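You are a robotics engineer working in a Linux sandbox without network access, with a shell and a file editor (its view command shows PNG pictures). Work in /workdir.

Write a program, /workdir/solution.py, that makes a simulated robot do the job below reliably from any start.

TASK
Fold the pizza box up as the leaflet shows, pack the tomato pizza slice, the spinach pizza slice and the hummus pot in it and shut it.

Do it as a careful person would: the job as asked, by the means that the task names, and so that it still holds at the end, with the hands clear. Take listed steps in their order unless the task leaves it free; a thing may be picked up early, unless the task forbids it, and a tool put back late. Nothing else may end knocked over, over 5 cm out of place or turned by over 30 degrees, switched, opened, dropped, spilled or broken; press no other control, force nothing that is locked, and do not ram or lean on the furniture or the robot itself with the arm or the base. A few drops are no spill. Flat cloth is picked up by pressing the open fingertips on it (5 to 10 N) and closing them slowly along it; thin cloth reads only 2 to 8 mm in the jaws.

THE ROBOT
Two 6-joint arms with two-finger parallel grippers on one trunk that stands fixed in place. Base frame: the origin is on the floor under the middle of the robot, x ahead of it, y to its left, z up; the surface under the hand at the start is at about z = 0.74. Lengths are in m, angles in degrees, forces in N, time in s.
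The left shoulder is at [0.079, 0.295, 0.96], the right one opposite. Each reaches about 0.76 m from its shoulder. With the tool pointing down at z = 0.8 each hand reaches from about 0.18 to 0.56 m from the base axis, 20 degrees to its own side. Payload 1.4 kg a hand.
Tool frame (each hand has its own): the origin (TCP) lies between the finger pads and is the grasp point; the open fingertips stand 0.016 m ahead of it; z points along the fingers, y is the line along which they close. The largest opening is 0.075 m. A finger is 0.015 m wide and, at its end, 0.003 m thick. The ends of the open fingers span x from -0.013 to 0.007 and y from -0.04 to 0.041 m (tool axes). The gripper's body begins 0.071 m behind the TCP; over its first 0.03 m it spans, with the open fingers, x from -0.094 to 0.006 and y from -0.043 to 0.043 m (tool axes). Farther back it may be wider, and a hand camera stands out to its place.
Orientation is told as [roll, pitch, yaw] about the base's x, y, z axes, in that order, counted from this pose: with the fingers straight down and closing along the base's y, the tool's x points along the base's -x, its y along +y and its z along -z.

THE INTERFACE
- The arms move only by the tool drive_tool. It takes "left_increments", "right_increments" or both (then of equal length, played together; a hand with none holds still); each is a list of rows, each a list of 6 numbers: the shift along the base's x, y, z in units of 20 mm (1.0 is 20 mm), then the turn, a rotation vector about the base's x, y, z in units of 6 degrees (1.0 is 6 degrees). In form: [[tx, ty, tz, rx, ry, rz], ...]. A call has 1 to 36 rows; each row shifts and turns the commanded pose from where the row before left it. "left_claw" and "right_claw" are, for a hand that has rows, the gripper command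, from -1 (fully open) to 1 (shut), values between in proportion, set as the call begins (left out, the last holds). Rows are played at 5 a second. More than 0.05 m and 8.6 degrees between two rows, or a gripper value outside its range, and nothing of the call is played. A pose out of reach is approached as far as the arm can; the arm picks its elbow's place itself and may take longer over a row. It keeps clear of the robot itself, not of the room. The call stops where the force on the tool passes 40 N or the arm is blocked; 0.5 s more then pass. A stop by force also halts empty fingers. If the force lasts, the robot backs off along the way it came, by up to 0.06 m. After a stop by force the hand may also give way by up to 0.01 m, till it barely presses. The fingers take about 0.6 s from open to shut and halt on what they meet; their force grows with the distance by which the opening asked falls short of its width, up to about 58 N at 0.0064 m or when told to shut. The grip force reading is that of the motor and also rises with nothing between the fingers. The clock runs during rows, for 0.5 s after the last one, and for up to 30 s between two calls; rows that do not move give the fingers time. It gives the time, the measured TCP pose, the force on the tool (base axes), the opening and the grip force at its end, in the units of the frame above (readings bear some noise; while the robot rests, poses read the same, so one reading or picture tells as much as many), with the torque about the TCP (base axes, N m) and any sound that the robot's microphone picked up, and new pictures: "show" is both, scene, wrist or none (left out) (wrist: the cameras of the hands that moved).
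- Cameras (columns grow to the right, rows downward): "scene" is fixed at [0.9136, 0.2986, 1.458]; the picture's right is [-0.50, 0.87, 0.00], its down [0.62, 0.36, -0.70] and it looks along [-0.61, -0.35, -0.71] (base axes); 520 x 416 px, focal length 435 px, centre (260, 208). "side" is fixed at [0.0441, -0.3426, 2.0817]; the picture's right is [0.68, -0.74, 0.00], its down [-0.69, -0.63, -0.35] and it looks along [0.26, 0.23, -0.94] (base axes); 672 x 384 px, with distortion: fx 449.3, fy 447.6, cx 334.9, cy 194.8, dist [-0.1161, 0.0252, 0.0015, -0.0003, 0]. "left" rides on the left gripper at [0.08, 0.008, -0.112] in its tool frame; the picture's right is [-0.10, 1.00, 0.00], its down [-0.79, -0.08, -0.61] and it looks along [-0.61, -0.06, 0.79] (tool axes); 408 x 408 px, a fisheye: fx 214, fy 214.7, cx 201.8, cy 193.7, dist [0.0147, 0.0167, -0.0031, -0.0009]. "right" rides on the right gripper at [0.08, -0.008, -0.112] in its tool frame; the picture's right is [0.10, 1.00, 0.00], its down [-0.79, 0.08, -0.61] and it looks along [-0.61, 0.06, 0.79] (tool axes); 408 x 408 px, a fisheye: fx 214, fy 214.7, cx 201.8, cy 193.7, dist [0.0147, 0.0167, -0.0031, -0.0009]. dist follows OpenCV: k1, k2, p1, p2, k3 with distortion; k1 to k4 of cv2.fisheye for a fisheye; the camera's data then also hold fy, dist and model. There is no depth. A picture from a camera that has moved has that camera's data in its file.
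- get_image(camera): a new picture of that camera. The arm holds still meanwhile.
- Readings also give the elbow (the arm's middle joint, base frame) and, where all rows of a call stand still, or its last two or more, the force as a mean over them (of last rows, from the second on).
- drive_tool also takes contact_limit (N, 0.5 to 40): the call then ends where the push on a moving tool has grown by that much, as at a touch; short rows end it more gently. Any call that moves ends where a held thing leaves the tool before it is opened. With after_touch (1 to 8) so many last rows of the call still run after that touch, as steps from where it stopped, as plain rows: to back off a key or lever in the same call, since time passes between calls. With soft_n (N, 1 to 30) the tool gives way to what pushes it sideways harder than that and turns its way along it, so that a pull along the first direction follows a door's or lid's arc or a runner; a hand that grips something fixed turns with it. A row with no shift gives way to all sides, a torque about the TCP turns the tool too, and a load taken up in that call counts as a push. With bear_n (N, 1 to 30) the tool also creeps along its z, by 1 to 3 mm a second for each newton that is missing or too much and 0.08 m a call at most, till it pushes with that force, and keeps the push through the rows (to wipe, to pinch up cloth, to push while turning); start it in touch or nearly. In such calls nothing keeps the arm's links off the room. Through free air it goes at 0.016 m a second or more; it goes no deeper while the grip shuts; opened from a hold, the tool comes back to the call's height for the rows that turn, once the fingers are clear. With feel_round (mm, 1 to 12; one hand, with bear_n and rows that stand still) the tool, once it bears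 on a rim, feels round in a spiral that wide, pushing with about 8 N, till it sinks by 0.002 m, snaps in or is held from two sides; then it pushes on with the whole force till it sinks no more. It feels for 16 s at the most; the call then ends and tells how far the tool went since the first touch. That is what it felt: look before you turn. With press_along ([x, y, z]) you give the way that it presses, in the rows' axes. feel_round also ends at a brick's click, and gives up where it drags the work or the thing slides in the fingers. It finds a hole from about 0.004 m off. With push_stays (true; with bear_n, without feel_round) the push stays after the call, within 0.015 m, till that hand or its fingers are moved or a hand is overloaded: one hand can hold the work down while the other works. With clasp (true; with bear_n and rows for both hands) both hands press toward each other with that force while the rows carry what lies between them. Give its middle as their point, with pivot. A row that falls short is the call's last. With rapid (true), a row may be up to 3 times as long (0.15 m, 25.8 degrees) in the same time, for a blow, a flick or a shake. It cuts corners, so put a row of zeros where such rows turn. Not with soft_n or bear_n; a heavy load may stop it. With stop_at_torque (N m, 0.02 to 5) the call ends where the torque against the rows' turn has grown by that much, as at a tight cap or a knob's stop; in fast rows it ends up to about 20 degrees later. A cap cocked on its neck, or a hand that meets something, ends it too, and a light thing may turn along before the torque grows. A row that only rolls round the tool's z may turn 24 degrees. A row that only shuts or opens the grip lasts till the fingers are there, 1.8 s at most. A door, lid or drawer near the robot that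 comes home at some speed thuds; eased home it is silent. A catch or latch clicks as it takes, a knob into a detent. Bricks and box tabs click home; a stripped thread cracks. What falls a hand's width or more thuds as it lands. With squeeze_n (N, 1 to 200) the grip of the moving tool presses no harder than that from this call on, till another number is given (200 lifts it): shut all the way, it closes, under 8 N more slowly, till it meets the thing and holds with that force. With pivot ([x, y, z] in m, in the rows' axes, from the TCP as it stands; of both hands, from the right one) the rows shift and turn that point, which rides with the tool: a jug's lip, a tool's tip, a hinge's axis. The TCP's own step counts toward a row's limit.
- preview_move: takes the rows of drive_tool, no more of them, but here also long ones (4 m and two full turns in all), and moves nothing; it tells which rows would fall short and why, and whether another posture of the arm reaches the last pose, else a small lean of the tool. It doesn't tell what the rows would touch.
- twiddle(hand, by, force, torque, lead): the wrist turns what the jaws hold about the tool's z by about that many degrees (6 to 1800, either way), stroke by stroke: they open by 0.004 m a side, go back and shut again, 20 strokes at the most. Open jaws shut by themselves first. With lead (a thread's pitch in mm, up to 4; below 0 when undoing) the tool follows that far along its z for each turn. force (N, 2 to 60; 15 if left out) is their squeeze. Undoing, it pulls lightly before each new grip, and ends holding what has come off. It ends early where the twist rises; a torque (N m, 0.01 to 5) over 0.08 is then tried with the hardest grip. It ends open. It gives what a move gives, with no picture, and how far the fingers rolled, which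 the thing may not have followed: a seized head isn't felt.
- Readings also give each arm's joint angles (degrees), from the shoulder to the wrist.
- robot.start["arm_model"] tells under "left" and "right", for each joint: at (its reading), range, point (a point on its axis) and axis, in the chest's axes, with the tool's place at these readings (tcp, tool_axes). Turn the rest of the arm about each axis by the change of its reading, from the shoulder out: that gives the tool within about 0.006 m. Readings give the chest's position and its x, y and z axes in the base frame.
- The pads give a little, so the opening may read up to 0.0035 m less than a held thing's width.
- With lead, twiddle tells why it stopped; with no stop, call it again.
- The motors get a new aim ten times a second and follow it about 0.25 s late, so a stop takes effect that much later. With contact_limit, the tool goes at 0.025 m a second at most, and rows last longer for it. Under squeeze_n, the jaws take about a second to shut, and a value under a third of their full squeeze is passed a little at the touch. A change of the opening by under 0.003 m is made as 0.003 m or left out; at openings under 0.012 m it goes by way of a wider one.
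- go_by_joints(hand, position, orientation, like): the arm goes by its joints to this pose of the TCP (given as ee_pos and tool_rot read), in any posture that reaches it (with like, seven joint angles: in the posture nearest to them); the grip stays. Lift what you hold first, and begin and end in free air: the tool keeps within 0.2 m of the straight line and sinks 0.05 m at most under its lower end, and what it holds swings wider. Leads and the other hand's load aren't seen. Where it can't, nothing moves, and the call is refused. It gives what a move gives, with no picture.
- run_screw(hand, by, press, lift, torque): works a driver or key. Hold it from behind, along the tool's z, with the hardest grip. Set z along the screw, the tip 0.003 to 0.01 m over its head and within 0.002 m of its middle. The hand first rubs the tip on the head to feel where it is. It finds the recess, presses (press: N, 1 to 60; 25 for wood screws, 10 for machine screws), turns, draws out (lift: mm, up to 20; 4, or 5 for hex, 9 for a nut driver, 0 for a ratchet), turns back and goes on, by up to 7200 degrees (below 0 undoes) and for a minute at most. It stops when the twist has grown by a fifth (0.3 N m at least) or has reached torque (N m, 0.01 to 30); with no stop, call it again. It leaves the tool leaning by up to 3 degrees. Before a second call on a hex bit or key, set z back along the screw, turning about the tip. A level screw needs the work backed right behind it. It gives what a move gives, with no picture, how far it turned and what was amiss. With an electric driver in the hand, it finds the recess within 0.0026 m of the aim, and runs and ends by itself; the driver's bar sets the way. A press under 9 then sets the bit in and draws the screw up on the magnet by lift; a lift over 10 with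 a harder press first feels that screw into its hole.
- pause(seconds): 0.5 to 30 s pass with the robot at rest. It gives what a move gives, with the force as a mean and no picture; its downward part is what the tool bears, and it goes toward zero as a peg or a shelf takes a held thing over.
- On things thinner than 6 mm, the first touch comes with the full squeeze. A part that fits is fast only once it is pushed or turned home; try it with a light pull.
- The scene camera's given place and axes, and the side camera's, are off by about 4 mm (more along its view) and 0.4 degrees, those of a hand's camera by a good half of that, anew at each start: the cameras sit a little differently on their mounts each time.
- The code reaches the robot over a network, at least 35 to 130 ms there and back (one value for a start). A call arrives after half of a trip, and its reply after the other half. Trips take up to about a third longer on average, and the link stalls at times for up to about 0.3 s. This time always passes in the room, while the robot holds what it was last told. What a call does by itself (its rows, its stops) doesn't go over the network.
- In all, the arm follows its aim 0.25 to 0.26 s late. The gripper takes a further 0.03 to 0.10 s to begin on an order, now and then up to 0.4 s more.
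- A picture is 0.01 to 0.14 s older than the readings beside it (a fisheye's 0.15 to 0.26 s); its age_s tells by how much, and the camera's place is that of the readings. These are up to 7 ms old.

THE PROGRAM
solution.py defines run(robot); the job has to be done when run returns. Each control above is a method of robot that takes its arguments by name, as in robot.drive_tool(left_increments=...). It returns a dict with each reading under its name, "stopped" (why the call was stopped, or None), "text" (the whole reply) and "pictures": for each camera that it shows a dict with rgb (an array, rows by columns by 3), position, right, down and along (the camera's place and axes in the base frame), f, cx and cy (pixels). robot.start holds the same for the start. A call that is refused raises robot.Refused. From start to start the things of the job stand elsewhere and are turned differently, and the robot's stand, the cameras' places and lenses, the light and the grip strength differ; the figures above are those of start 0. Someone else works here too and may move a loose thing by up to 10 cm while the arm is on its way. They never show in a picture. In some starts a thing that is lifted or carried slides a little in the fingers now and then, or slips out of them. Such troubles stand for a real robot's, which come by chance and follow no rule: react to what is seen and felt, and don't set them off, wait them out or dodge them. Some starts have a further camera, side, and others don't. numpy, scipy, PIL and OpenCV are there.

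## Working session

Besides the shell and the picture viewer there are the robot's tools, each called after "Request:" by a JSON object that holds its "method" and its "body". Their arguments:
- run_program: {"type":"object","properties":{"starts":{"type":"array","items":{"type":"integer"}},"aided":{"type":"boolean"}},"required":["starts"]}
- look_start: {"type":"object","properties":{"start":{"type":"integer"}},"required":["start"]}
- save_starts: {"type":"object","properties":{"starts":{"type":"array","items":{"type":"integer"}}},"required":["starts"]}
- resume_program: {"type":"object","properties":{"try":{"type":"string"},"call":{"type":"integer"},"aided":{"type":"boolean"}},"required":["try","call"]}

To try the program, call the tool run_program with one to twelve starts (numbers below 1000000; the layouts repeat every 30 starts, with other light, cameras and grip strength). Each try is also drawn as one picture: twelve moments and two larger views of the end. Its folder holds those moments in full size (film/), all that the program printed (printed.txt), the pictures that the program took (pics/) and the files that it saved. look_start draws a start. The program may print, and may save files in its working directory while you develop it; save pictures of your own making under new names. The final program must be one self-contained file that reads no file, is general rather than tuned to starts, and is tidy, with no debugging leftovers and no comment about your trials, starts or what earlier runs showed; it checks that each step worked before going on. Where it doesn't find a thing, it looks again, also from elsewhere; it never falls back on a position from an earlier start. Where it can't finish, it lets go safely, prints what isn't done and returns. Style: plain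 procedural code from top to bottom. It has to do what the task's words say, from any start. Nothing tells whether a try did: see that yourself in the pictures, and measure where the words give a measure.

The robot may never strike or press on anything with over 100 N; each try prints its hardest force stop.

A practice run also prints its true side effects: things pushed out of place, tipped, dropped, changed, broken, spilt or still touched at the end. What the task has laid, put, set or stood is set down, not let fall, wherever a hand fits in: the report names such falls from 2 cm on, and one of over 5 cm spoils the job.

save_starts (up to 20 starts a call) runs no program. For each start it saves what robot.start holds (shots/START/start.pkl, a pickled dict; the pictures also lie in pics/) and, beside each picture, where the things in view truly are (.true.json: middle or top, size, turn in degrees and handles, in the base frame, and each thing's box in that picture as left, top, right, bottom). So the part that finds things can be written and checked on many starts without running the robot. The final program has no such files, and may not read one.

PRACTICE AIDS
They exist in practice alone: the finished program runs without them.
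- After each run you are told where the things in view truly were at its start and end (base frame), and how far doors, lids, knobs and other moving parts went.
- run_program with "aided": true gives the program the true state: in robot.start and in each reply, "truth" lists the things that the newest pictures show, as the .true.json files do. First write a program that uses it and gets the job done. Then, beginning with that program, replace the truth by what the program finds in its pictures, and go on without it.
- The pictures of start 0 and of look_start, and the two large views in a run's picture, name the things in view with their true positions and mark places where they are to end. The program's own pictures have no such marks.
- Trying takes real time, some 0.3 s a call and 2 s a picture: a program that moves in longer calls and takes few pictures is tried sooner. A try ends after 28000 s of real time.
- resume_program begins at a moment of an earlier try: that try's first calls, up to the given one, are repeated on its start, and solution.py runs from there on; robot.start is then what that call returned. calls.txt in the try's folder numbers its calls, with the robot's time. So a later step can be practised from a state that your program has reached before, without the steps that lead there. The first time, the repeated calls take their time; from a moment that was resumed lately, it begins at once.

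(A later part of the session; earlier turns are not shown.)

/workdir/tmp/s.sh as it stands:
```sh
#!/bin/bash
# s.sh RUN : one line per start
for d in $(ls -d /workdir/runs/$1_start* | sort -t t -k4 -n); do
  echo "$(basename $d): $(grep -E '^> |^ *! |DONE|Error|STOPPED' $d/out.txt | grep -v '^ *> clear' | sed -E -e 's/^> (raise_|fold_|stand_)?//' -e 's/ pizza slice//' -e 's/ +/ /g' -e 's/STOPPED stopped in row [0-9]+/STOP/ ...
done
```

```bash
cd /workdir && cat src/f_fold.py
```

```text
from e_place import *


# ---------------------------------------------------------------- folding the box

SIDES, WINGS = ("near side", "far side"), ("far wing", "near wing")
EARS = ("far back ear", "near back ear", "near front ear", "far front ear")
LATCHED = {"top": 82.0, "inner": 97.0, **dict.fromkeys(("front", *SIDES, *EARS[2:]), 89.5)}
STARTED = 9                                            # degrees from which a finger can push a panel up by its edge


def ray(angle):
    return np.array([cosd(angle), sind(angle)])


def sprung_back(angle):
    return max(0.0, 0.64 * (angle - 17))


def crease_frame(name, along):
    """In the box's frame: x runs out over the flat panel and y along its crease. Also the panel's length and width (mm)."""
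    _, point, axis, outline = PANELS[name]
    C = pose(point + np.abs(axis) * along / 1000, np.stack([np.cross([0, 0, 1.0], axis), -axis, [0, 0, 1]], 1))
    length, width = np.ptp(outline @ C[:2, :2], axis=0) * 1000
    return C, length - 2.8 * (name == "inner"), width


def first_lift(name, along):
    """Start a flat panel: pinch it from its crease to its edge, and roll the hand over the finger on the crease."""
    C, length, _ = crease_frame(name, along)
    axes = turn(2.3 * C[:3, 1]) @ facing(90 * abs(C[0, 0]))
    inner, wide = -np.sign(axes[:, 1] @ C[:3, 0]), length + 13

    def at(z, jaws=wide):
        return spot(apply(C, mm(-2, 0, z + 1.3)) * 1000, axes, (0, inner * jaws / 2, 16))

    approach("right", at(25), jaws=wide, squeeze_n=200)
    look("right")
    move("right", at(8), step=0.01)
    settle("right", at(8))
    move("right", at(0), step=0.003, push=(0, 0, 0))
    follow("right", [at(0)] * 3, (0, 0, -12))
    follow("right", [at(0, wide - 11 * min(1, k / 4)) for k in range(7)], (0, 0, -12), jaws=0, squeeze_n=9)
    T = true_pose("right")
    follow("right", [T] * 4, (0, 0, -24))
    follow("right", [T] * 2, (0, 0, -24), jaws=0, squeeze_n=17)
    T = inverse(world["box"]) @ true_pose("right")
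    pivot, angle = apply(T, mm(0, inner * opening("right") / 2, 16)) * 1000, 0
    while angle < 42 and opening("right") > 0.6 * length:
        finger = (0, inner * opening("right") / 2, 16)
        follow("right", [spot(pivot, turn(-C[:3, 1] * (angle + k)) @ T[:3, :3], finger) for k in (2, 4, 6)],
               (0, 0, -24 + 0.3 * max(0, angle - 12)), finger)
        angle += 6
    world["angles"][name] += sprung_back(angle - 6 * (opening("right") < 0.6 * length))
    world["play"][name] = 1.0
    T = true_pose("right")
    follow("right", [T] * 3 + [raised(T, z) for z in (2, 4, 6)], jaws=opening("right") + 8, squeeze_n=200)
    play({"right": [world["right"]["command"]] * 2}, {"right": WIDEST})
    move("right", T @ pose([0, 0, -0.045]), at(70))


def sweep(name, along, axes, top):
    """With the outer finger, push a started panel over to an angle from which it springs back to where it belongs."""
    C, length, width = crease_frame(name, along)
    finger = (7 * (abs(axes[2, 0]) > 0.1), np.sign(axes[:, 1] @ C[:3, 0]) * WIDEST / 2, 16)
    axes, start, bias = turn(4 * C[:3, 1]) @ axes, world["angles"][name], 0.0
    edge = length * ray(start) + 1.3 * ray(start - 90)
    lap = min(14.0, edge[1])                           # how far the fingertip reaches down past the edge
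    grip = min(3.8, 1.5 + 2.5 * cosd(start))

    def at(out, up):
        return spot(apply(C, mm(out + bias, 0, up)) * 1000, axes, finger)

    def here():
        return apply(inverse(C), where("right", finger) / 1000)[::2] * 1000 - [bias, 0]

    def state():
        """The panel's angle as the fingertip tells it, and how far from the crease that bears on it."""
        out, up = here()
        if out > 1.3:
            return np.degrees(np.arctan2(up + lap, out) + 1.3 / length), np.clip(up if out < 8 else length, length - lap - 6, length - lap)
        return np.degrees(np.arctan2(up, out) + 1.3 / np.hypot(out, up)), np.hypot(out, up)

    def place(angle, lever):
        return 1.3 * ray(angle - 90) + (length * ray(angle) - [0, lap] if angle < 90 else lever * ray(angle))

    def force(angle, lever, extra):
        moment = 0.88 * width * ramp(angle - start, -4, 17 + 0.56 * start) + 150 * (name in SIDES) * ramp(angle, 133, 142)
        if angle >= 90:
            return (moment / lever + extra) * ray(angle + 90) - ray(angle) * np.clip(1 + 0.4 * (lever - length + 10), 0.5, 3)
        inward = max(moment / length / max(sind(angle), 0.85), grip * (angle < 60)) + extra * sind(angle)
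        return np.array([-1, np.clip(((moment / length + extra) / inward - sind(angle)) / max(cosd(angle), 0.5), -0.3, 0.3)]) * inward

    def go(places, forces, fade):
        follow("right", [at(*p) for p in places], np.array(forces) @ C[:3, [0, 2]].T, finger, fade=fade)

    touch = edge - [0, lap]
    approach("right", at(edge[0] + 9, 70), jaws=WIDEST, squeeze_n=200)
    look("right")
    move("right", at(*touch + [9, 1]), step=0.01)
    settle("right", at(*touch + [9, 0]), 2)
    expect(name, start, 90)
    go([touch + [max(0, 9 - 3 * k), 0] for k in range(8)], [(-grip * ramp(k, 2, 5), 0) for k in range(8)], 1)
    if start < 35:
        bias = np.clip(here()[0] - edge[0], -6, 3)
    extra = 0.8
    for _ in range(40):
        angle, lever = state()
        if angle > top - 2 or extra > 4.4:
            break
        step = np.clip(0.6 * (top - angle), 4, 11)
        angles = angle + step * np.array([0.33, 0.67, 1])
        go([place(a, lever) for a in angles], [force(a, lever, extra) for a in angles], 2)
        extra = np.clip(0.95 * extra + 0.07 * (0.8 * step - state()[0] + angle), -2, 4.5)
    angle, lever = state()
    angles = np.linspace(angle, max(sprung_back(angle) - 2, 60), 7)[1:]
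    go([place(a, lever) for a in angles], [force(a, lever, 0) * share for a, share in zip(angles, np.linspace(0.6, 0, 6))], 1)
    (out, up), bias = place(angles[-1], lever), 0.0
    move("right", at(out + 12, up + 6), at(out + 14, 90), step=0.01)
    expect(name, sprung_back(angle), 25)


def raise_side(name, stage, lifts, hold, tilt):
    if world["angles"][name] < 84 or min(world["angles"][panel] for panel in lifts) < STARTED:
        place_box(stage)
    for panel in lifts:
        if world["angles"][panel] < STARTED:
            park("left")
            first_lift(panel, 0)
    if STARTED <= world["angles"][name] < 84:
        approach("right", spot((-110 if "near" in name else 110, -100, 110), facing(90, 28)))
        press_down("left", *hold, facing(0, -35, tilt), 25)
        sweep(name, -35, facing(90, 28), 155 if world["angles"][name] < 60 else 162)
        for end in ("front", "back"):
            expect(name.replace("side", end + " ear"), -20, 25)
        look("right")
        let_up("left")
    return world["angles"][name] >= 84 and min(world["angles"][panel] for panel in lifts) >= STARTED


def raise_near_side():
    return raise_side("near side", "start", ["near side"], (0, 60), 12)


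def raise_far_side():
    return raise_side("far side", "sides", ["far side", "inner"], (-45, 50), 0)


def twist_ear(name):
    """Pinch an ear from above and turn it in about its crease."""
    out, ahead = 1 if "far" in name else -1, 1 if "front" in name else -1
    lever, side = 44 if out > 0 else 33, PANELS[name][0]

    def at(angle, z, aside=0.0):
        way = ahead * (90 + out * angle)
        return spot((out * (91.5 + aside) + lever * cosd(way), ahead * 78.3 + lever * sind(way), z), facing(way - 180 * (out > 0)))

    start = next((a for a in np.arange(max(world["angles"][name], -25), 90, 3) if joint_room("right", at(a, 60)) > 4), 90)
    aside = 36 * cosd(world["angles"][side]) + lever * sind(start - world["angles"][name]) / max(cosd(start), 0.5)
    approach("right", at(start, 68, aside), jaws=50, squeeze_n=200)
    look("right")
    move("right", at(start, 32, aside), step=0.01)
    settle("right", at(start, 31, aside), 2)
    expect(name, start, 90)
    follow("right", [at(start, 31, aside * share) for share in (1, 1, 1, 0.7, 0.4, 0, 0)], jaws=0, squeeze_n=16)
    for a, b in ((start, 110), (110, 162), (162, 92)):
        follow("right", [at(angle, 31) for angle in np.linspace(a, b, int(abs(b - a) / 7) + 2)[1:]])
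    follow("right", [at(92, 31)] * 3, jaws=20, squeeze_n=200)
    move("right", at(92, 100))
    expect(name, 84, 25)
    look("right", shift=0.005)


def fold_ears():
    place_box("ears")
    approach("right", spot((0, -130, 120), facing(45)))
    press_down("left", 55, 172, facing(0, -42), 16)
    for name in EARS:
        if world["angles"][name] < 74:
            twist_ear(name)
    approach("right", spot((-10, -35, 110), facing(0, 17)))
    let_up("left")
    world["angles"].update(inner=10.0, top=-2.0)
    return min(world["angles"][name] for name in EARS) >= 74


def wall_top(angle):
    """Where the front wall's upper crease is (v, z) at this angle of the wall."""
    return np.array([81.5, 1.3]) + 49.1 * ray(angle)


def front_bend():
    """How far the inner wall is turned over against the front wall."""
    return world["angles"]["top"] + world["angles"]["inner"]


def expect_front(wall, bend):
    for name, angle in (("front", wall), ("top", bend / 2), ("inner", bend / 2)):
        expect(name, angle, 20)


def scoop():
    """Get the fingertips under the inner wall's edge and lift the whole front of the blank."""
    def at(v, z):
        return spot((-10, v, z), facing(0, -30))

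    approach("left", at(196, 30), jaws=0, squeeze_n=200)
    look("left")
    move("left", at(196, 5), step=0.008)
    settle("left", at(196, 3), 2)
    expect_front(38, 22)
    for way in ([(196, 3, 0, 0), (183, 2.5, -1, 0), (179, 15, -1.5, 0), (174, 29, -2, 0), (168, 39.5, -2.3, 0)],
                [(168, 39.5, -2, 0), (152, 56, -2.5, 0), (130, 70, -2.5, 0), (105, 79, -2.5, -0.5), (85, 81, -2.5, -1)]):
        extra = np.zeros(3)
        for rows in stretches(way, 4):
            extra = steer("left", [at(*row[:2]) for row in rows], np.c_[np.zeros(4), rows[:, 2:]], extra=extra)
    follow("left", [at(*row) for row in np.linspace((95, 84), (150, 100), 5)])
    move("left", spot((-30, 120, 125), facing(0, -5, 15)))
    look("left", "right")


def prebend(short):
    """Clamp the inner wall and the wall's top, so many mm short of the front wall, and bend them over against that."""
    def at(wall, slope, back=0):
        return spot((-10 - 0.27 * back, *(wall_top(wall) + (short + back) * ray(slope))), facing(0, slope - 90, 15))

    def now():
        return world["angles"]["front"], world["angles"]["front"] + front_bend()

    approach("left", at(*now(), 70), jaws=36, squeeze_n=200)
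    look("left")
    wall, slope = now()
    move("left", at(wall, slope), step=0.01)
    settle("left", at(wall, slope))
    expect_front(23, 70)
    peek("left", "in")
    follow("left", [at(wall, slope)] * 5, jaws=0)
    peek("left", "clamped")
    way = [(wall, slope, 2), (0.6 * wall, 0.6 * slope + 40, 6), (0.25 * wall, 100, 9), (2, 112, 11), (2, 117, 12), (12, 108, 3), (27, 98, -1)]
    for rows in stretches(way, 5):
        if where("left")[2] < wall_top(wall)[1] + short + 16:
            follow("left", [at(*row[:2]) for row in rows], [(0, *(row[2] * ray(row[0] - 90))) for row in rows])
            peek("left", f"{rows[-1, :2]}")
    stay("left", 3, jaws=36)
    move("left", true_pose("left") @ pose([0, 0, -0.07]), spot((-30, 120, 125), facing(0, -5, 15)))
    look("left", "right")


def roll():
    """With the outer finger, stand the front wall up; with the other, turn the inner wall down and squeeze it home."""
    def at(v, z, lean, jaws):
        return spot((-10, v, z), facing(0, -lean, 15), (0, jaws / 2, 16))

    def behind(wall):
        return wall_top(wall) - 11 * ray(wall) + (1.3 + 8 * sind(max(0, 50 - wall))) * ray(wall - 90)

    def astride(bend):
        """One fingertip behind the standing wall, the other on the inner wall: place, lean, opening and the push needed."""
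        v, z = wall_top(88) + 6.8 * ray(88 + min(0.72 * bend, 92)) + 33 * ray(88 + bend) + 1.3 * ray(bend)
        low, load = min(z, np.interp(bend, [60, 110], [38, 33])), ramp(bend - bent, 0, 55)
        return 85, low, np.degrees(np.arctan2(z - low, 85 - v)), np.hypot(z - low, 85 - v), 3.2 * load - 4.4, -6 * load

    start, bent = world["angles"]["front"], min(front_bend(), 85)
    first = astride(max(bent - 12, 50))
    approach("left", at(*behind(start) + [55, 58], 40, WIDEST), jaws=WIDEST, squeeze_n=200)
    look("left")
    move("left", at(*behind(start) + [10, -2], 40, WIDEST), step=0.01)
    expect_front(50, 95)
    way = [(*behind(start) + [10, -2], 40, WIDEST, 0, 0)]
    way += [(*behind(wall), np.interp(wall, [start, 88], [40, first[2]]), WIDEST, *ray(wall + 90) * np.interp(wall, [start, 75, 88], [0.5, 4, 4.4]))
            for wall in np.linspace(start, 88, 6)[1:]]
    way += [(*first[:3], jaws, *first[4:]) for jaws in np.linspace(WIDEST, first[3], 4)[1:]]
    way += [astride(bend) for bend in np.linspace(max(bent - 12, 50), 128, 6)[1:]] + [(85, z, 0, 36, -1, -7) for z in (20, 11, 10)]
    extra = np.zeros(3)
    for rows in stretches(way, 4):
        finger = (0, rows[-1, 3] / 2, 16)
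        extra = 0.7 * steer("left", [at(*row[:4]) for row in rows], np.c_[np.zeros(4), rows[:, 4:]], finger, extra, 0.35, jaws=rows[-1, 3])
        peek("left", f"{rows[-1, :4].round()}", finger)
        if where("left", finger)[2] > rows[-1, 1] + 16:
            break
    height = where("left")[2]
    for squeeze in (15, 26, 36, 46, 58):
        if height < 25 and opening("left") > 11:
            follow("left", [spot((-10, 76, height), facing(tilt=15))] * 6, jaws=0, squeeze_n=squeeze)
            peek("left", f"squeeze {squeeze}")
    home = height < 25 and 5 < opening("left") < 11
    for squeeze in (26, 20, 15, 11) if home else ():
        follow("left", [spot((-10, 77, where("left")[2]), facing(tilt=15))] * 5, (0, 0, -13), jaws=0, squeeze_n=squeeze)
        peek("left", f"ease {squeeze}")
    stay("left", 4, jaws=36 if home else WIDEST, squeeze_n=200)
    move("left", raised(true_pose("left"), 75) @ pose([0, 0, -0.015]))
    return home


def seat():
    """Press the front wall's top down so that the tabs go into their slots."""
    def at(z):
        return spot((0, 78, z), facing(-90, -8))

    approach("left", at(95), jaws=60, squeeze_n=200)
    look("left")
    move("left", at(61), step=0.01)
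    settle("left", at(60))
    move("left", at(54), step=0.003, push=(0, 0, 0))
    for press in (7, 14, 21):
        follow("left", [at(53)] * 4, (0, 0, -press))
        peek("left", f"press {press}")
    let_up("left", 110)
    look("left")


def fold_front():
    if front_bend() < 165:
        place_box("front")
        approach("left", spot((0, 190, 110), facing(0, -30)))
        press_down("right", -10, -35, facing(0, 17), 22)
        if world["angles"]["front"] < 15:
            scoop()
        short = 3.5
        for _ in range(3):
            before = front_bend()
            if before < 58 and world["angles"]["front"] + before > 30:
                prebend(short)
                short += 3 if front_bend() < before + 10 else -2.5
        world["heard"] = ""
        if front_bend() >= 50 and roll():
            world["angles"].update(LATCHED)
            world["doubts"] = {}
        else:
            look("left", "right")
        let_up("right")
    if front_bend() >= 165:
        park("right")
        seat()
    if world["heard"].count("click") >= 2:
        world["angles"].update(LATCHED)
        world["play"].update(dict.fromkeys(LATCHED, 0.05))
    return front_bend() >= 165 and world["heard"].count("click") >= 2


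def raise_lid_parts():
    place_box("lid")
    for name, along in (("far wing", -220), ("near wing", -220), ("flap", 0)):
        if world["angles"][name] < STARTED:
            park("left")
            first_lift(name, along)
    approach("right", spot((60, -260, 110), facing(90, 12)))
    press_down("left", 0, -58, facing(0, -20, 8), 23)
    for name, pull in zip(WINGS, (2.5, -2.5)):
        if STARTED <= world["angles"][name] < 84:
            brace("left", (pull, 0, -23))
            sweep(name, -187, facing(90, 12), 165)
            look("right")
    if STARTED <= world["angles"]["flap"] < 32:
        brace("left", (0, -2, -23))
        sweep("flap", 0, facing(), 100)
        look("right")
    let_up("left")
    return min(world["angles"][name] for name in WINGS) >= 84 and world["angles"]["flap"] >= 32


def raise_back():
    """Take the lid by its flap and swing it up, taut, so that the back wall folds; then bend the flap in."""
    crease = (0, 0, 30)

    def at(angle, lean, back=0):
        return spot((-20, -81.5 - 202.7 * cosd(angle), 1.3 + 202.7 * sind(angle)), facing(0, lean, 30), (0, 0, 30 + back))

    start = world["angles"]["back"] + 0.76 * world["angles"]["lid"]
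    lean = np.interp(start, [0, 45], [15, -5])
    approach("right", at(start, lean, 80), 105 + 3 * start, jaws=66, squeeze_n=200)
    look("right")
    move("right", at(start, lean, 2), step=0.01)
    settle("right", at(start, lean, 1), 2)
    follow("right", [at(start, lean)] * 8, jaws=0, squeeze_n=30)
    for name, angle in (("back", 40), ("lid", 2), ("flap", 45)):
        expect(name, angle, 15)
    way = [(start, lean, 4, 0)] + [row for row in [(20, 8, 4, 0.6), (45, -2, 4, 0.9), (70, -12, 4, 1)] if row[0] > start + 5]
    for rows in stretches(way + [(97, -22, 4, 1.2), (97, -22, 4, 1.2), (70, -28, 2, 0), (48, -52, 2, -1), (48, -25, 1, -0.5), (48, -5, 0, 0)], 9):
        if opening("right") > 1.2:
            follow("right", [at(*row[:2]) for row in rows], [(0, *(pull * ray(180 - a) + lift * ray(90 - a))) for a, _, pull, lift in rows], crease)
    stay("right", 3, jaws=60, squeeze_n=200)
    move("right", true_pose("right") @ pose([0, 0, -0.06]))
    look("right")


def stand_back():
    place_box("lid")
    press_down("left", 0, -10, facing(0, -27, 8), 18)
    raise_back()
    let_up("left")
    return world["angles"]["back"] >= 28
```

```bash
cd /workdir && cat src/g_pack.py src/h_shut.py src/i_main.py
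```

```text
from f_fold import *


# ---------------------------------------------------------------- packing the food

PAD = (0, 0, 7)                                        # mm: the point between the pads that takes the middle of a piece
PLACES = {TOMATO: (-27, -37), SPINACH: (-27, 29), POT: (53, -4)}
BAYS = {TOMATO: ((-88, -77), (32, -6)), SPINACH: ((-88, -20), (32, 69)), POT: ((-88, -77), (88, 69))}


def width(name):
    return FOOD_SIZE[name][0] * 1000


def foot(name, T, spin=0.0):
    """The frame under the middle of a piece; x runs along a slice."""
    return T @ pose([0, 0, -FOOD_SIZE[name][2]], turn([0, 0, 90 + spin]))


def foot_like(name, frame):
    """The frame under a piece as it was last seen, turned as nearly like this one as its shape allows."""
    spin = heading(frame) - heading(foot(name, world["food"][name]))
    return foot(name, world["food"][name], spin if name == POT else 180 * np.round(spin / 180))


def holding(frame, tilt, z=0.0):
    return spot((0, 0, 10 + z), facing(tilt=tilt), PAD, frame)


def leeway(hand, T, jaws, things):
    """How much room a pose leaves: mm from other things and the trunk, and degrees in the joints, also a little higher."""
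    points = apply(T, hand_points(jaws))
    room = min(clearance(things, points) - 4, 1000 * (points[points[:, 2] < 0.88, 0].min(initial=1) - TRUNK))
    for height in (0, 60):
        room = room if room < 0 else min(room, joint_room(hand, raised(T, height)) - 3)
    return room


def choose_grip(name, T, things):
    """The best way to take a piece that lies so, and to set it into the box: its leeway, frame and tilt."""
    place = world["box"] @ pose(mm(*PLACES[name], 2.6))
    tilts = [tilt for tilt in ((23, 27, 31) if name == POT else range(0, 36, 7)) if joint_room("left", holding(place, tilt, 60)) > 3]
    grips = [(leeway("left", holding(foot(name, T, spin), tilt), width(name) + 18, things), foot(name, T, spin), tilt)
             for spin in range(0, 360, 15 if name == POT else 180) for tilt in tilts]
    return max(grips, key=lambda grip: grip[0] if grip[0] < 0 else 20 + min(grip[0], 14) - abs(grip[2] - 10) / 5, default=(-90, T, 0))


def seek(name):
    """Look for a piece of food from one place after another."""
    world["food"].pop(name, None)
    for x, y, tilt, yaw in LOOKOUTS:
        approach("left", over_table(x, y, 0.98, tilt, yaw), jaws=WIDEST, squeeze_n=200)
        views = [take_view(camera) for camera in ("left", *world["cameras"])]
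        if find_food(name, views):
            carve(views[0])
            return
    raise NotDone(f"the {name} was not found")


def see_food(name, hand, reach=0.13):
    """Find a piece anew from where the hand is. Gives whether it still lies where it was thought to."""
    before, view = world["food"][name], take_view(hand)
    if not any(find_food(name, [view], before, r) for r in sorted({reach, 0.13})):
        seek(name)
        return False
    carve(view)
    now = world["food"][name]
    return np.linalg.norm((now - before)[:2, 3]) < 0.02 and (name == POT or abs(now[:3, 0] @ before[:3, 0]) > cosd(15))


def touch_down(hand, T, press):
    """Lower the tool from close above till it bears lightly. Gives by how many mm it stays above the pose."""
    move(hand, T, step=0.005, push=(0, 0, 0))
    follow(hand, [raised(T, -1)] * 4, (0, 0, -press))
    return (true_pose(hand) - T)[2, 3] * 1000


def way_in(name, things):
    """The shortest clear way over the table to where a piece can be picked up."""
    T = world["food"][name]
    least = min(8, clearance(things, food_rim(name, T)) - 1)
    home = np.degrees(np.arctan2(*(mm(380, 130) - T[:2, 3])[::-1]))
    for length in (0.02, 0.04, 0.06, 0.09, 0.12, 0.16, 0.2):
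        for bearing in (0, 25, -25, 50, -50, 80, -80, 120, -120, 180):
            goal = pose([*length * ray(home + bearing), 0]) @ T
            if (clearance(things, np.vstack([food_rim(name, P) for P in between(T, goal, 0.01)])) >= least
                    and goal[0, 3] > world["near edge"] + 0.05 and choose_grip(name, goal, things)[0] > 5):
                return (goal - T)[:3, 3]
    return np.r_[0.04 * ray(home), 0]


def draw_in(name):
    """Slide a piece, under the lightly pressing fingertips, toward where it can be picked up."""
    def at(z):
        T = world["food"][name]
        return spot(along * np.sign(T[:3, 1] @ axis) * T[:3, 1] + (0, 0, z), axes, (7, 0, 16), pose(T[:3, 3]))

    things, axis, touches = obstacles(name), world["food"][name][:3, 1], []
    way = way_in(name, things)
    for hand in HANDS:
        bearing = np.degrees(np.arctan2(*(world["food"][name][:2, 3] - world[hand]["points"][0, :2])[::-1]))
        for along in (0, 12, -12) if name == POT else (0, 18, -18, 36, -36):
            for tilt in range(10, 51, 8):
                axes = turn([0, 0, bearing]) @ facing(tilt=tilt)
                room = min(10, leeway(hand, at(0), 0, things))
                touches.append((room - 30 * (room < 0) - abs(along) / 12 - tilt / 20 - 3 * (hand == "right"), hand, along, axes))
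    _, hand, along, axes = max(touches, key=lambda touch: touch[0])
    park("left" if hand == "right" else "right")
    approach(hand, at(60), 105 if hand == "left" else 200, jaws=0, squeeze_n=200)
    if see_food(name, hand):
        move(hand, at(14))
        settle(hand, at(14), 2)
        touch_down(hand, at(0), 3)
        T, follows = true_pose(hand), 0.94 if name == POT else 0.66
        way = unit(way) * min(np.linalg.norm(way) / follows, 0.09 if name == POT else 0.055)
        follow(hand, between(T, pose(way) @ T, 0.003), 1.5 * unit(way) @ world["box"][:3, :3] - [0, 0, 3], fade=1)
        world["food"][name] = pose((true_pose(hand) - T)[:3, 3] * [follows, follows, 0]) @ world["food"][name]
        let_up(hand, 80)
        see_food(name, hand)
    park("right")


def pick(name, frame, tilt):
    """Take a piece by its sides. Gives its pose in the frame under the fingers, or None."""
    approach("left", holding(frame, tilt, 60), jaws=width(name) + 18, squeeze_n=200)
    for z, reach in ((32, 0.13), (27, 0.024)):
        if not see_food(name, "left", reach):
            return None
        frame = foot_like(name, frame)
        move("left", holding(frame, tilt, z), step=0.01)
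        settle("left", holding(frame, tilt, z), 1.5)
    for astray in (0.0035 if name == POT else 0.008, 0.007 if name == POT else 0.014):
        high = touch_down("left", holding(frame, tilt), 1.5)
        if high > 11:
            break
        correct("left", raised(true_pose("left"), -high), true_joints("left"))
        if not see_food(name, "left", 0.024):
            return None
        frame = foot_like(name, frame)
        off = (frame[:3, 3] - apply(true_pose("left"), mm(*PAD))) @ frame[:3, :3]
        peek("left", f"high {high:.1f} off {off[:2] * 1000}")
        if abs(off[0]) < astray and abs(off[1]) < astray + 0.003:
            for _ in range(3):
                if opening("left") > width(name) + 1:
                    stay("left", 6, jaws=0, squeeze_n=5 if name == POT else 3.5)
            peek("left", "shut")
            if holds(name):
                return pose([off[0], 0, 0]) @ inverse(frame) @ world["food"][name]
            break
        move("left", raised(true_pose("left"), 9), holding(frame, tilt, 9), step=0.006)
        settle("left", holding(frame, tilt, 9))
    stay("left", 3, jaws=width(name) + 18, squeeze_n=200)
    move("left", lifted(true_pose("left"), 60))
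    return None


def holds(name):
    return -12 < opening("left") - width(name) < 3


def place_for(name):
    """Where in the box a piece goes: its usual place, or a little farther from what is packed already."""
    outline = apply(inverse(foot(name, pose())), food_rim(name, pose()))[:, :2] * 1000
    outline = np.vstack([outline, [(x, side * (width(name) / 2 + 8)) for x in (-8, 8) for side in (-1, 1)]])
    shifts = np.stack(np.meshgrid(*[np.arange(-6.0, 7)] * 2), -1).reshape(-1, 2)
    points = (shifts + PLACES[name])[:, None] + outline
    others = np.vstack([[1, 1, 0]] + [food_rim(other, T) for other, T in world["packed"].items()])[:, :2] * 1000
    room = np.min([cKDTree(others).query(points)[0], 86 - np.abs(points[..., 0]), 73 - np.abs(points[..., 1] + 3)], 0).min(1)
    return shifts[np.argmax(np.minimum(room, 6) - 0.15 * np.linalg.norm(shifts, axis=1))] + PLACES[name]


def set_down(name, T):
    """Lower the held piece till it lies, and let go. Does not let go of a piece that has come to rest too high."""
    for z in (22, 7):
        move("left", raised(T, z), step=0.008)
        settle("left", raised(T, z), 1.2)
    high = touch_down("left", T, 1.5)
    peek("left", f"set {high:.1f}")
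    if high < 10:
        stay("left", 4, jaws=width(name) + 7, squeeze_n=200)
    move("left", raised(true_pose("left"), 65 - high), step=0.012)
    return high < 10


def carry(name, goal):
    """Take the held piece to a pose, no higher than the things on the way require."""
    things, load = obstacles(name), np.vstack([hand_points(60), RING * 0.055 + mm(*TIP), RING * 0.03 + mm(*TIP)])
    for height in (66, 100, 130):
        ends = lifted(true_pose("left"), height), lifted(goal, height)
        if clearance(things, np.vstack([apply(T, load) for T in between(*ends, 0.015, 10)])) > 9:
            break
    move("left", *ends, goal, step=0.015)


def put(name, tilt, seat):
    """Bring the held piece over its place, see how it sits in the hand, and lay it in the box. Gives whether it got there."""
    def under(shift=0):
        return world["box"] @ pose(mm(u + shift, v, 2.6) - [seat[0, 3], 0, 0])

    u, v = place_for(name)
    carry(name, holding(under(), tilt, 62))
    if not holds(name):
        return False
    views = look("left")
    frame = true_pose("left") @ inverse(holding(pose(), tilt))
    T, score = search_food(views[:1], name, frame @ seat, 0.024, 0)
    print("in hand", (inverse(frame) @ T)[:2, 3] * 1000, round(score, 2), "was", round(seat[0, 3] * 1000, 1), "to", u, v)
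    if score > 0.45:
        seat[0, 3] = (inverse(frame) @ T)[0, 3]
    for shift in (0, 3, -3):
        if holds(name) and set_down(name, holding(under(shift), tilt)):
            world["food"][name] = under(shift) @ seat
            return True
    return False


def fetch(name):
    """Bring a piece within reach, pick it up and lay it in the box; put it back if that fails with the piece in hand."""
    for _ in range(8):
        rating, frame, tilt = choose_grip(name, world["food"][name], obstacles(name))
        print("grip", round(rating, 1), frame[:2, 3] * 1000, round(heading(frame)), tilt)
        seat = pick(name, frame, tilt) if rating > 0 else draw_in(name)
        if seat is not None:
            back = true_pose("left")
            try:
                return put(name, tilt, seat)
            finally:
                if holds(name):
                    carry(name, raised(back, 40))
                    set_down(name, back)
    return False


def review():
    """See how the pieces lie in the box."""
    approach("left", spot((-10, 0, 110), facing(tilt=12)), jaws=WIDEST, squeeze_n=200)
    views = look("left")
    for name in PLACES:
        T = world["box"] @ world["packed"].pop(name) if name in world["packed"] else world["food"].get(name)
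        if T is not None and in_box(T):
            world["food"].pop(name, None)
            if any(find_food(name, views, T, reach) for reach in (0.024, 0.1)) and in_box(world["food"][name]):
                world["packed"][name] = inverse(world["box"]) @ world["food"].pop(name)
                print(name[0], world["packed"][name][:2, 3] * 1000, round(heading(world["packed"][name])))


def lies_well(name):
    """Whether a piece is in the box, and leaves room for the pieces to come and for the lid's wings and flap."""
    if name not in world["packed"]:
        return False
    low, high = BAYS[POT if len(world["packed"]) == len(PLACES) else name]
    rim = food_rim(name, world["packed"][name])[:, :2] * 1000
    return (rim > low).all() and (rim < high).all()


def pack(name):
    if not lies_well(name):
        place_box("pack")
        park("right")
        if name in world["packed"]:
            world["food"][name] = world["box"] @ world["packed"].pop(name)
        if name not in world["food"]:
            seek(name)
        if not fetch(name):
            seek(name)
        review()
    return lies_well(name)
from g_pack import *


# ---------------------------------------------------------------- shutting the lid

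def lid_point(back, lid, out):
    """Where (v, z) a point of the lid's outer face is, so many mm from its crease."""
    return np.array([-81.5, 1.3]) + 49.3 * ray(180 - back) + out * ray(180 - back - lid) + 1.3 * ray(270 - back - lid)


def flap_point(lid, flap, out):
    """The same for the flap's outer face, with the back wall up."""
    return np.array([-81.5, 50.6]) + 153.4 * ray(90 - lid) + out * ray(90 - lid - flap) + 1.3 * ray(180 - lid - flap)


def on_lid(v, z, lean, jaws=WIDEST):
    """The right hand with its forward fingertip at a place over the box's middle."""
    return spot((0, v, z), facing(0, lean), (0, jaws / 2 + 2, 16))


def before_box(v, z, lean):
    return spot((0, v, z), facing(0, -lean, 8), (0, -2, 16))


def lower_lid():
    """With the left hand against the front wall, push the back wall up from behind and the lid over."""
    back, lid = world["angles"]["back"], world["angles"]["lid"]
    approach("left", before_box(115, 60, 33), jaws=0, squeeze_n=200)
    look("left")
    move("left", before_box(92, 38, 33), before_box(84, 38, 33), step=0.006)
    way = [(-246, 87, 26, 0, 0, 0), (-214, 131, 33, 0, 0.3, 0.3), (-166, 164, 38, 0, 0.4, 0.2), (-122, 181, 40, 0, 0.5, 0.1)]
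    if back + lid > 62:
        way = [(*lid_point(back, lid, 110) - (25, 0), 42, 0, 0, 0)]
    way += [(*lid_point(70, lid + 5, 70), 42, 0, 0.8, -0.5), (*lid_point(72, lid + 5, 70), 45, WIDEST, 1, 0)]
    way += [(*lid_point(90, angle, 70), lean, WIDEST, *2.3 * ray(-angle - 14))
            for angle, lean in ((14, 46), (30, 46), (45, 44), (56, 42)) if angle > min(lid + 8, 50)]
    way += [(*lid_point(90, angle, 71), 100 - angle, WIDEST, 0.8, -2) for angle in (59, 64)]
    approach("right", on_lid(way[0][0] - 26, 205, 15, 0), 225, jaws=0, squeeze_n=200)
    look("right")
    move("right", on_lid(way[0][0] - 19, way[0][1] + 40, way[0][2] - 6, 0), on_lid(*way[0][:4]))
    for name, angle in (("back", 60), ("lid", 40)):
        expect(name, angle, 30)
    for rows in stretches(way, 6):
        brace("left", (0, -0.3 - 0.5 * rows[-1, 4], 0))
        follow("right", [on_lid(*row[:4]) for row in rows], np.c_[np.zeros(6), rows[:, 4:]], (0, rows[-1, 3] / 2, 16), jaws=rows[-1, 3])
        peek("right", f"{rows[-1].round()}", (0, rows[-1, 3] / 2 + 2, 16))
    stay("left", 3)
    move("left", before_box(110, 40, 33), before_box(135, 80, 35), before_box(125, 112, 35), step=0.01)
    track(back=90, lid=65)
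    look("left", shift=0.008)


def tuck():
    """Bend the flap in and lead it behind the front wall with the left hand, while the right one holds against that."""
    def lid():
        return world["angles"]["back"] + world["angles"]["lid"] - 90

    def on_top(angle):
        return about(apply(held, mm(0, -WIDEST / 2, 16)), world["box"][:3, 0] * (first - angle)) @ held

    def work(way):
        """Rows of the lid's and the flap's angle and the right hand's downward push."""
        for rows in stretches(way, 3):
            pushes = [135 / lever * ramp(flap, rest - 3, rest + 55) * ray(-a - flap) for a, flap, _ in rows]
            places = [before_box(*flap_point(a, flap, lever), 35) for a, flap, _ in rows]
            extra[0] = np.clip(steer("left", places, np.c_[np.zeros(3), pushes], (0, -2, 16), extra[0] * [1, 1, 0.6], 0.35), -2, 2)
            against = (0, -pushes[-1][0] - extra[0, 1] - 0.5, -rows[-1, 2])
            extra[1] = np.clip(steer("right", [on_top(a) for a in rows[:, 0]], [against] * 3, finger, extra[1] * [1, 0.7, 0.7], 0.35), -2, 2)
            peek("left", f"{rows[-1].round()} want {flap_point(*rows[-1, :2], lever)}", (0, -2, 16))
            peek("right", "   ", finger)

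    finger, lever, extra = (0, WIDEST / 2 + 2, 16), 32, np.zeros((2, 3))
    held, first, rest = true_pose("right"), lid(), min(world["angles"]["flap"], 80)
    move("left", before_box(*flap_point(first, rest - 12, lever), 35), step=0.008)
    settle("left", before_box(*flap_point(first, rest - 10, lever), 35))
    work([(first, flap, 1.2) for flap in np.linspace(rest - 10, 108, 8)])
    track(back=88, lid=first + 4, flap=101)
    look("left", shift=0.004)
    lever = np.clip(np.linalg.norm(where("left", (0, -2, 16))[1:] - flap_point(lid(), 0, 0)), 22, 38)
    print("lever", lever, world["angles"]["back"], world["angles"]["lid"], world["angles"]["flap"])
    last = 90 - np.degrees(np.arcsin((lever + 1) / 153.4))
    work([(lid(), world["angles"]["flap"], 2)] + [(a, 107, 3.5) for a in np.linspace(lid(), last, 5)] + [(last, 105, 5), (last, 95, 5)])
    for share in (0.5, 0):
        lean_on("left", share * world["left"]["push"])
        lean_on("right", wrench(true_pose("right"), finger, (0, share * 3, -5)))
        peek("left", "ease", (0, -2, 16))
    move("left", before_box(105, 80, 35), before_box(125, 112, 35), step=0.01)
    peek("right", "left off", finger)
    for angle, press in ((85, 5), (90, 6)):
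        follow("right", [on_top(angle)] * 4, (0, 0.5, -press), finger)
        peek("right", f"press {press}", finger)
    stay("right", 4)
    move("right", pose(mm(0, -8, 4) @ world["box"][:3, :3].T) @ true_pose("right"), lifted(true_pose("right"), 150), step=0.01)
    for name in ("back", "lid", "flap"):
        expect(name, 90, 15)


def is_shut():
    return world["angles"]["back"] > 80 and world["angles"]["back"] + world["angles"]["lid"] > 176


def shut_lid():
    if not is_shut():
        place_box("shut")
        lower_lid()
        tuck()
        park("right")
        move("left", spot((-40, 110, 150), facing(0, -15, 10)), jaws=WIDEST)
        look("left", "right", shift=0.01)
    return is_shut()
from h_shut import *


# ---------------------------------------------------------------- the job

def clear_hands():
    """Let go of the box, and take both hands up and away."""
    for hand in HANDS:
        stay(hand, 4, jaws=opening(hand) + 12 if opening(hand) > 1 else None, squeeze_n=200)
    for hand in sorted(HANDS, key=lambda hand: -true_pose(hand)[2, 3]):
        if where(hand)[2] < 200:
            move(hand, true_pose(hand) @ pose([0, 0, -0.04]))
        park(hand)
    for hand in HANDS:
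        if world[hand]["adrift"]:
            restart_command(hand)


def look_all_round():
    """See how the box stands, from one place after another."""
    for x, y in ((0.3, 0.12), (0.36, 0.04), (0.26, 0.2)):
        move("left", over_table(x, y, 0.98, 15), jaws=WIDEST, step=0.03)
        try:
            look("left", "right", *world["cameras"], shift=0.15)
            return
        except Halted:
            pass
    raise NotDone("the box was lost from sight")


def until_done(step, failure, tries=4):
    """A step does what is still missing of it, and tells whether it is then seen to be done."""
    for _ in range(tries):
        try:
            if step():
                return
        except Halted:
            clear_hands()
            look_all_round()
    raise NotDone(failure)


def run(robot):
    start_arms(robot)
    try:
        survey()
        until_done(raise_near_side, "the near side wall is not up")
        until_done(raise_far_side, "the far side wall is not up")
        until_done(fold_ears, "the ears are not folded in")
        until_done(fold_front, "the front wall is not rolled over and latched")
        until_done(raise_lid_parts, "the lid's wings and flap are not up")
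        until_done(stand_back, "the back wall is not up")
        for name in 2 * list(PLACES):
            until_done(lambda: pack(name), f"the {name} is not packed", 6)
        until_done(shut_lid, "the lid is not shut")
    except (NotDone, Halted, robot.Refused) as trouble:
        print("Not done:", trouble)
    clear_hands()
```

```bash
cd /workdir && cat src/dev.py; tmp/s.sh 087
```

```text
# ================================================================ development only
import pickle, builtins, time, traceback, functools, copy, sys
np.set_printoptions(suppress=True, linewidth=200, precision=1)
TRUE = {'pizza box right side': 'near side', 'pizza box left side': 'far side', 'pizza box right front ear': 'near front ear',
        'pizza box left front ear': 'far front ear', 'pizza box right back ear': 'near back ear', 'pizza box left back ear': 'far back ear',
        'pizza box front wall': 'front', 'pizza box wall top': 'top', 'pizza box inner wall': 'inner', 'pizza box back wall': 'back',
        'pizza box lid': 'lid', 'pizza box lid flap': 'flap', 'pizza box right lid wing': 'near wing', 'pizza box left lid wing': 'far wing'}
DEV = {'angles': {}, 'things': {}, 'log': [], 'base': 0, 'shown': {}, 'out': None, 'peek': 0, 'depth': 0}


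def print(*a, **k):
    builtins.print(' ' * DEV['depth'] + ' '.join(str(x) for x in a).replace('np.float64', ''), file=DEV['out'] or sys.stdout, flush=True)


def abbr(k):
    return ''.join(w[0] for w in k.split()) if ' ' in k else k


def take_truth(reply):
    for t in reply.get('truth', []):
        if t['name'] in TRUE:
            DEV['angles'][TRUE[t['name']]] = t['now']
        else:
            DEV['things'][t['name']] = t


def true_box():
    b = DEV['things'].get('pizza box')
    return None if b is None else pose([*b['centre'][:2], 0.74], turn([0, 0, b['yaw'] - 180]))


class Spy:
    def __init__(self, robot):
        self.robot, self.start, self.Refused = robot, robot.start, robot.Refused

    def __getattr__(self, name):
        def call(**k):
            reply = getattr(self.robot, name)(**k)
            take_truth(reply)
            if reply.get('stopped'):
                print('STOPPED', reply['stopped'][:90])
            for l in reply.get('text', '').split('\n'):
                if 'reach' in l or 'itself' in l or 'clear' in l or l.startswith('heard'):
                    print('NOTE', l[:170])
            return reply
        return call


def ncall():
    return DEV['base'] + DEV['robot']._n - 1


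def changes():
    out = {}
    for k, v in DEV['angles'].items():
        if abs(v - DEV['shown'].get(k, 0)) > 1.9:
            DEV['shown'][k] = v
            out[abbr(k)] = round(v)
    return str(out).replace("'", '') if out else ''


def slim(view):
    return {k: copy.copy(v) for k, v in view.items() if k not in ('light', 'free', 'shade', 'brown')}


def fat(v):
    return dict(v, **make_view(v['picture'], v['pose'], v['centre'], v['covariance']))


def box_error():
    B = true_box()
    if B is None:
        return ''
    E = inverse(B) @ world['box']
    t = DEV['things']['pizza box']
    return f"box {t['centre'][:2]} {(t['yaw']) % 360 - 180:.0f} err {(E[:2, 3] * 1000).round(0)} {heading(E):.1f}" + (f" tilt {t['tilt']}" if t['tilt'] > 1 else '')


_look = look


def look(*cameras, **k):
    before = {h: true_pose(h) for h in HANDS}
    prior = dict(box=world['box'], angles=dict(world['angles']), doubts=dict(world['doubts']), play=dict(world['play']), cameras=dict(world['cameras']))
    DEV['given'] = []
    views = _look(*cameras, **k)
    off = {abbr(n): f"{world['angles'][n]:.0f}/{v:.0f}" for n, v in DEV['angles'].items() if abs(world['angles'][n] - v) > 4 and n not in ('top', 'inner')}
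    bend = DEV['angles'].get('top', 0) + DEV['angles'].get('inner', 0)
    if DEV['angles'] and abs(bend - front_bend()) > 4:
        off['bend'] = f"{front_bend():.0f}/{bend:.0f}"
    corr = ' '.join(str((pose_error(true_pose(h), before[h])[:3] * 1000).round(0)) for h in cameras if h in HANDS)
    seen = changes() if DEV['angles'] else str({abbr(n): round(v) for n, v in world['angles'].items() if abs(v - prior['angles'][n]) > 2 or n in prior['doubts']}).replace("'", '')
    print(f"look#{len(DEV['log'])} {','.join(cameras)} {world['share']:.2f} corr {corr} {box_error()} {seen}", 'OFF ' + str(off).replace("'", '') if off else '')
    DEV['log'].append(dict(views=[slim(v) for v in views], given=DEV['given'], prior=prior, box=world['box'], angles=dict(world['angles']), true_box=true_box(),
                           true_angles=dict(DEV['angles']), things=copy.deepcopy(DEV['things']), call=ncall(), kw=k))
    return views


_choose = choose_station


def choose_station(stage):
    B = _choose(stage)
    if B is not world['box']:
        print(f"station {stage} {B[0, 3]:.3f} {B[1, 3]:.3f} {heading(B):.0f} cost {station_cost(stage, B, obstacles(), np.inf):.0f}, here {station_cost(stage, world['box'], obstacles(), np.inf):.0f}")
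    return B


_take_view = take_view


def take_view(camera, *a, **k):
    view = _take_view(camera, *a, **k)
    DEV.setdefault('given', []).append(slim(view))
    return view


_find_food = find_food


def find_food(name, views, near=None, reach=0.34):
    keep = []
    global search_food
    plain = search_food
    def spy(*a):
        keep.append(plain(*a)); return keep[-1]
    search_food = spy
    try:
        ok = _find_food(name, views) if near is None else _find_food(name, views, near, reach)
    finally:
        search_food = plain
    T, score = keep[-1]
    t = DEV['things'].get(name)
    err = '' if t is None else f"err {((T[:2, 3] - t['centre'][:2]) * 1000).round(0)}" + ('' if name == POT else f" {(heading(T) - t['yaw'] + 180) % 360 - 180:.0f}")
    if not ok or score < 0.65 or near is None or t and name != POT and abs((heading(T) - t['yaw'] + 180) % 360 - 180) > 90:
        print(f"food#{len(DEV.setdefault('food', []))} {name[:6]} {score:.2f} {'' if ok else 'MISSED'} {err}")
    DEV.setdefault('food', []).append(dict(name=name, views=[slim(v) for v in views], near=near, T=T, score=score, true=copy.deepcopy(t), box=world['box']))
    return ok


def food_truth():
    B = true_box()
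    out = []
    for n in FOOD_SIZE:
        t = DEV['things'].get(n)
        if t:
            p = apply(inverse(B), t['centre']) * 1000
            out.append(f"{n[0]} {p.round(0)} {(t['yaw'] - heading(B)) % 180:.0f}" + (f" tilt {t['tilt']}" if t['tilt'] else ''))
    return ' | '.join(out)


def peek(hand, tag='', at=TIP):
    if DEV['peek']:
        world['robot'].get_image(camera='scene' if DEV['peek'] > 1 else hand)
    r = world['reply']
    B = true_box()
    if B is not None and np.linalg.norm(B[:2, 3] - DEV.get('was', B)[:2, 3]) > 0.0025 or B is not None and 'was' not in DEV:
        tag = f"(box {(B[:2, 3] * 1000).round(0)} {heading(B):.0f}) " + tag
        DEV['was'] = B
    print(f"{tag} {hand[0]} at {where(hand, at).round(1)} F {(world[hand]['push'][:3] @ world['box'][:3, :3]).round(1)} w {opening(hand):.1f}/{r[hand + '_grasp_force']:.0f} {changes()}")


def save(name):
    state = {k: v for k, v in world.items() if k != 'robot'}
    pickle.dump(dict(world=state, call=ncall(), angles=DEV['angles'], things=DEV['things']), open(name + '.pkl', 'wb'))
    print('saved', name, 'at call', ncall(), 't', world['reply']['t'])


def load(path):
    s = pickle.load(open('/workdir/runs/' + path + '.pkl', 'rb'))
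    robot = world['robot']
    world.update(s['world'])
    for h in HANDS:
        world[h].setdefault('adrift', False)
    world.setdefault('packed', {})
    world.update(robot=robot, reply=robot.start)
    DEV.update(base=s['call'], angles=s['angles'], things=s['things'], shown=dict(s['angles']))


def traced(f, keep):
    @functools.wraps(f)
    def g(*a, **k):
        args = ' '.join(str(x) for x in a if isinstance(x, (str, int)))
        print('>', f.__name__, args)
        DEV['depth'] += 1
        try:
            result = f(*a, **k)
        except Exception as e:
            print('!', type(e).__name__, e)
            raise
        finally:
            DEV['depth'] -= 1
        if keep:
            n = DEV['count'] = DEV.get('count', 0) + 1
            save(f'{n:02d}_' + (f.__name__ + '_' + args).strip('_').replace(' ', '_'))
        return result
    return g


for _n in 'survey raise_near_side raise_far_side fold_ears fold_front raise_lid_parts stand_back pack shut_lid'.split():
    if _n in globals():
        globals()[_n] = traced(globals()[_n], True)
for _n in 'clear_hands carry_box slide_blank first_lift press_down sweep twist_ear scoop prebend roll seat raise_back fetch lower_lid tuck pick put draw_in'.split():
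    if _n in globals():
        globals()[_n] = traced(globals()[_n], False)


def dev_run(robot):
    DEV.update(out=open('out.txt', 'w'), robot=robot)
    t0 = time.time()
    take_truth(robot.start)
    start_arms(Spy(robot))
    try:
        script()
    except BaseException:
        print(traceback.format_exc()[-1500:])
    finally:
        print(f'end: call {ncall()} t {world["reply"]["t"]} real {time.time() - t0:.0f} s cpu {time.process_time():.0f} s')
        pickle.dump(DEV['log'], open('log.pkl', 'wb'))
        pickle.dump(DEV.get('food', []), open('food.pkl', 'wb'))
087_start0: survey ;near_side ;far_side ;ears ;front ;lid_parts ; STOP (right hand): the arm was blocked (hand on something outside); the co; ! Halted stopped in row 5 (right hand): the arm was blocked (hand on somet;lid_parts ; STOP (right hand): the arm was blocked (hand on something outside); the co; ! Halted stopped in row 5 (right hand): the arm was blocked (hand on somet;NOT DONE raise_lid_parts;  call 613 t 1169.5 real 758 s cpu 48 s
087_start1: survey ;near_side ;far_side ;ears ;NOT DONE fold_ears;  call 505 t 934.6 real 570 s cpu 40 s
087_start2: survey ;near_side ;far_side ;ears ;front ;lid_parts ;back ;pack tomato;pack spinach;NOT DONE spinach;  call 1150 t 2099.7 real 1375 s cpu 268 s
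087_start3: survey ;near_side ;far_side ;ears ;front ;lid_parts ; STOP (right hand): the arm was blocked (hand on something outside); the co; ! Halted stopped in row 5 (right hand): the arm was blocked (hand on somet;lid_parts ; STOP (right hand): the arm was blocked (hand on something outside); the co; ! Halted stopped in row 5 (right hand): the arm was blocked (hand on somet;lid_parts ;NOT DONE raise_lid_parts;  call 521 t 1002.8 real 696 s cpu 43 s
087_start4: survey ;near_side ; STOP (left hand): the arm was blocked (hand on something outside); the com; ! Halted stopped in row 1 (left hand): the arm was blocked (hand on someth;near_side ; STOP (left hand): the arm was blocked (hand on something outside); the com; ! Halted stopped in row 1 (left hand): the arm was blocked (hand on someth;near_side ; STOP (left hand): the arm was blocked (hand on something outside); the com; ! Halted stopped in row 1 (left hand): the arm was blocked (hand on someth;NOT DONE raise_near_side;  call 122 t 252.3 real 235 s cpu 29 s
087_start5: survey ;near_side ;far_side ;ears ;front ;lid_parts ;back ;pack tomato;pack spinach;pack hummus pot;shut_lid ;ALL DONE t [-26. -36. 11.] 90 | s [-24. 33. 11.] 90 | h [57. -6. 13.] 45;  call 738 t 1363.2 real 887 s cpu 58 s
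087_start6: survey ;near_side ;far_side ; STOP (right hand): the arm was blocked (hand on something outside); the co; ! Halted stopped in row 5 (right hand): the arm was blocked (hand on somet;far_side ;ears ;front ;lid_parts ; ! Halted the box was not seen;NOT DONE the box was lost from sight;  call 465 t 848.2 real 600 s cpu 48 s
087_start7: survey ;near_side ;far_side ;ears ;front ;lid_parts ;back ;pack tomato;pack spinach;NOT DONE spinach;  call 941 t 1958.6 real 1255 s cpu 184 s
```

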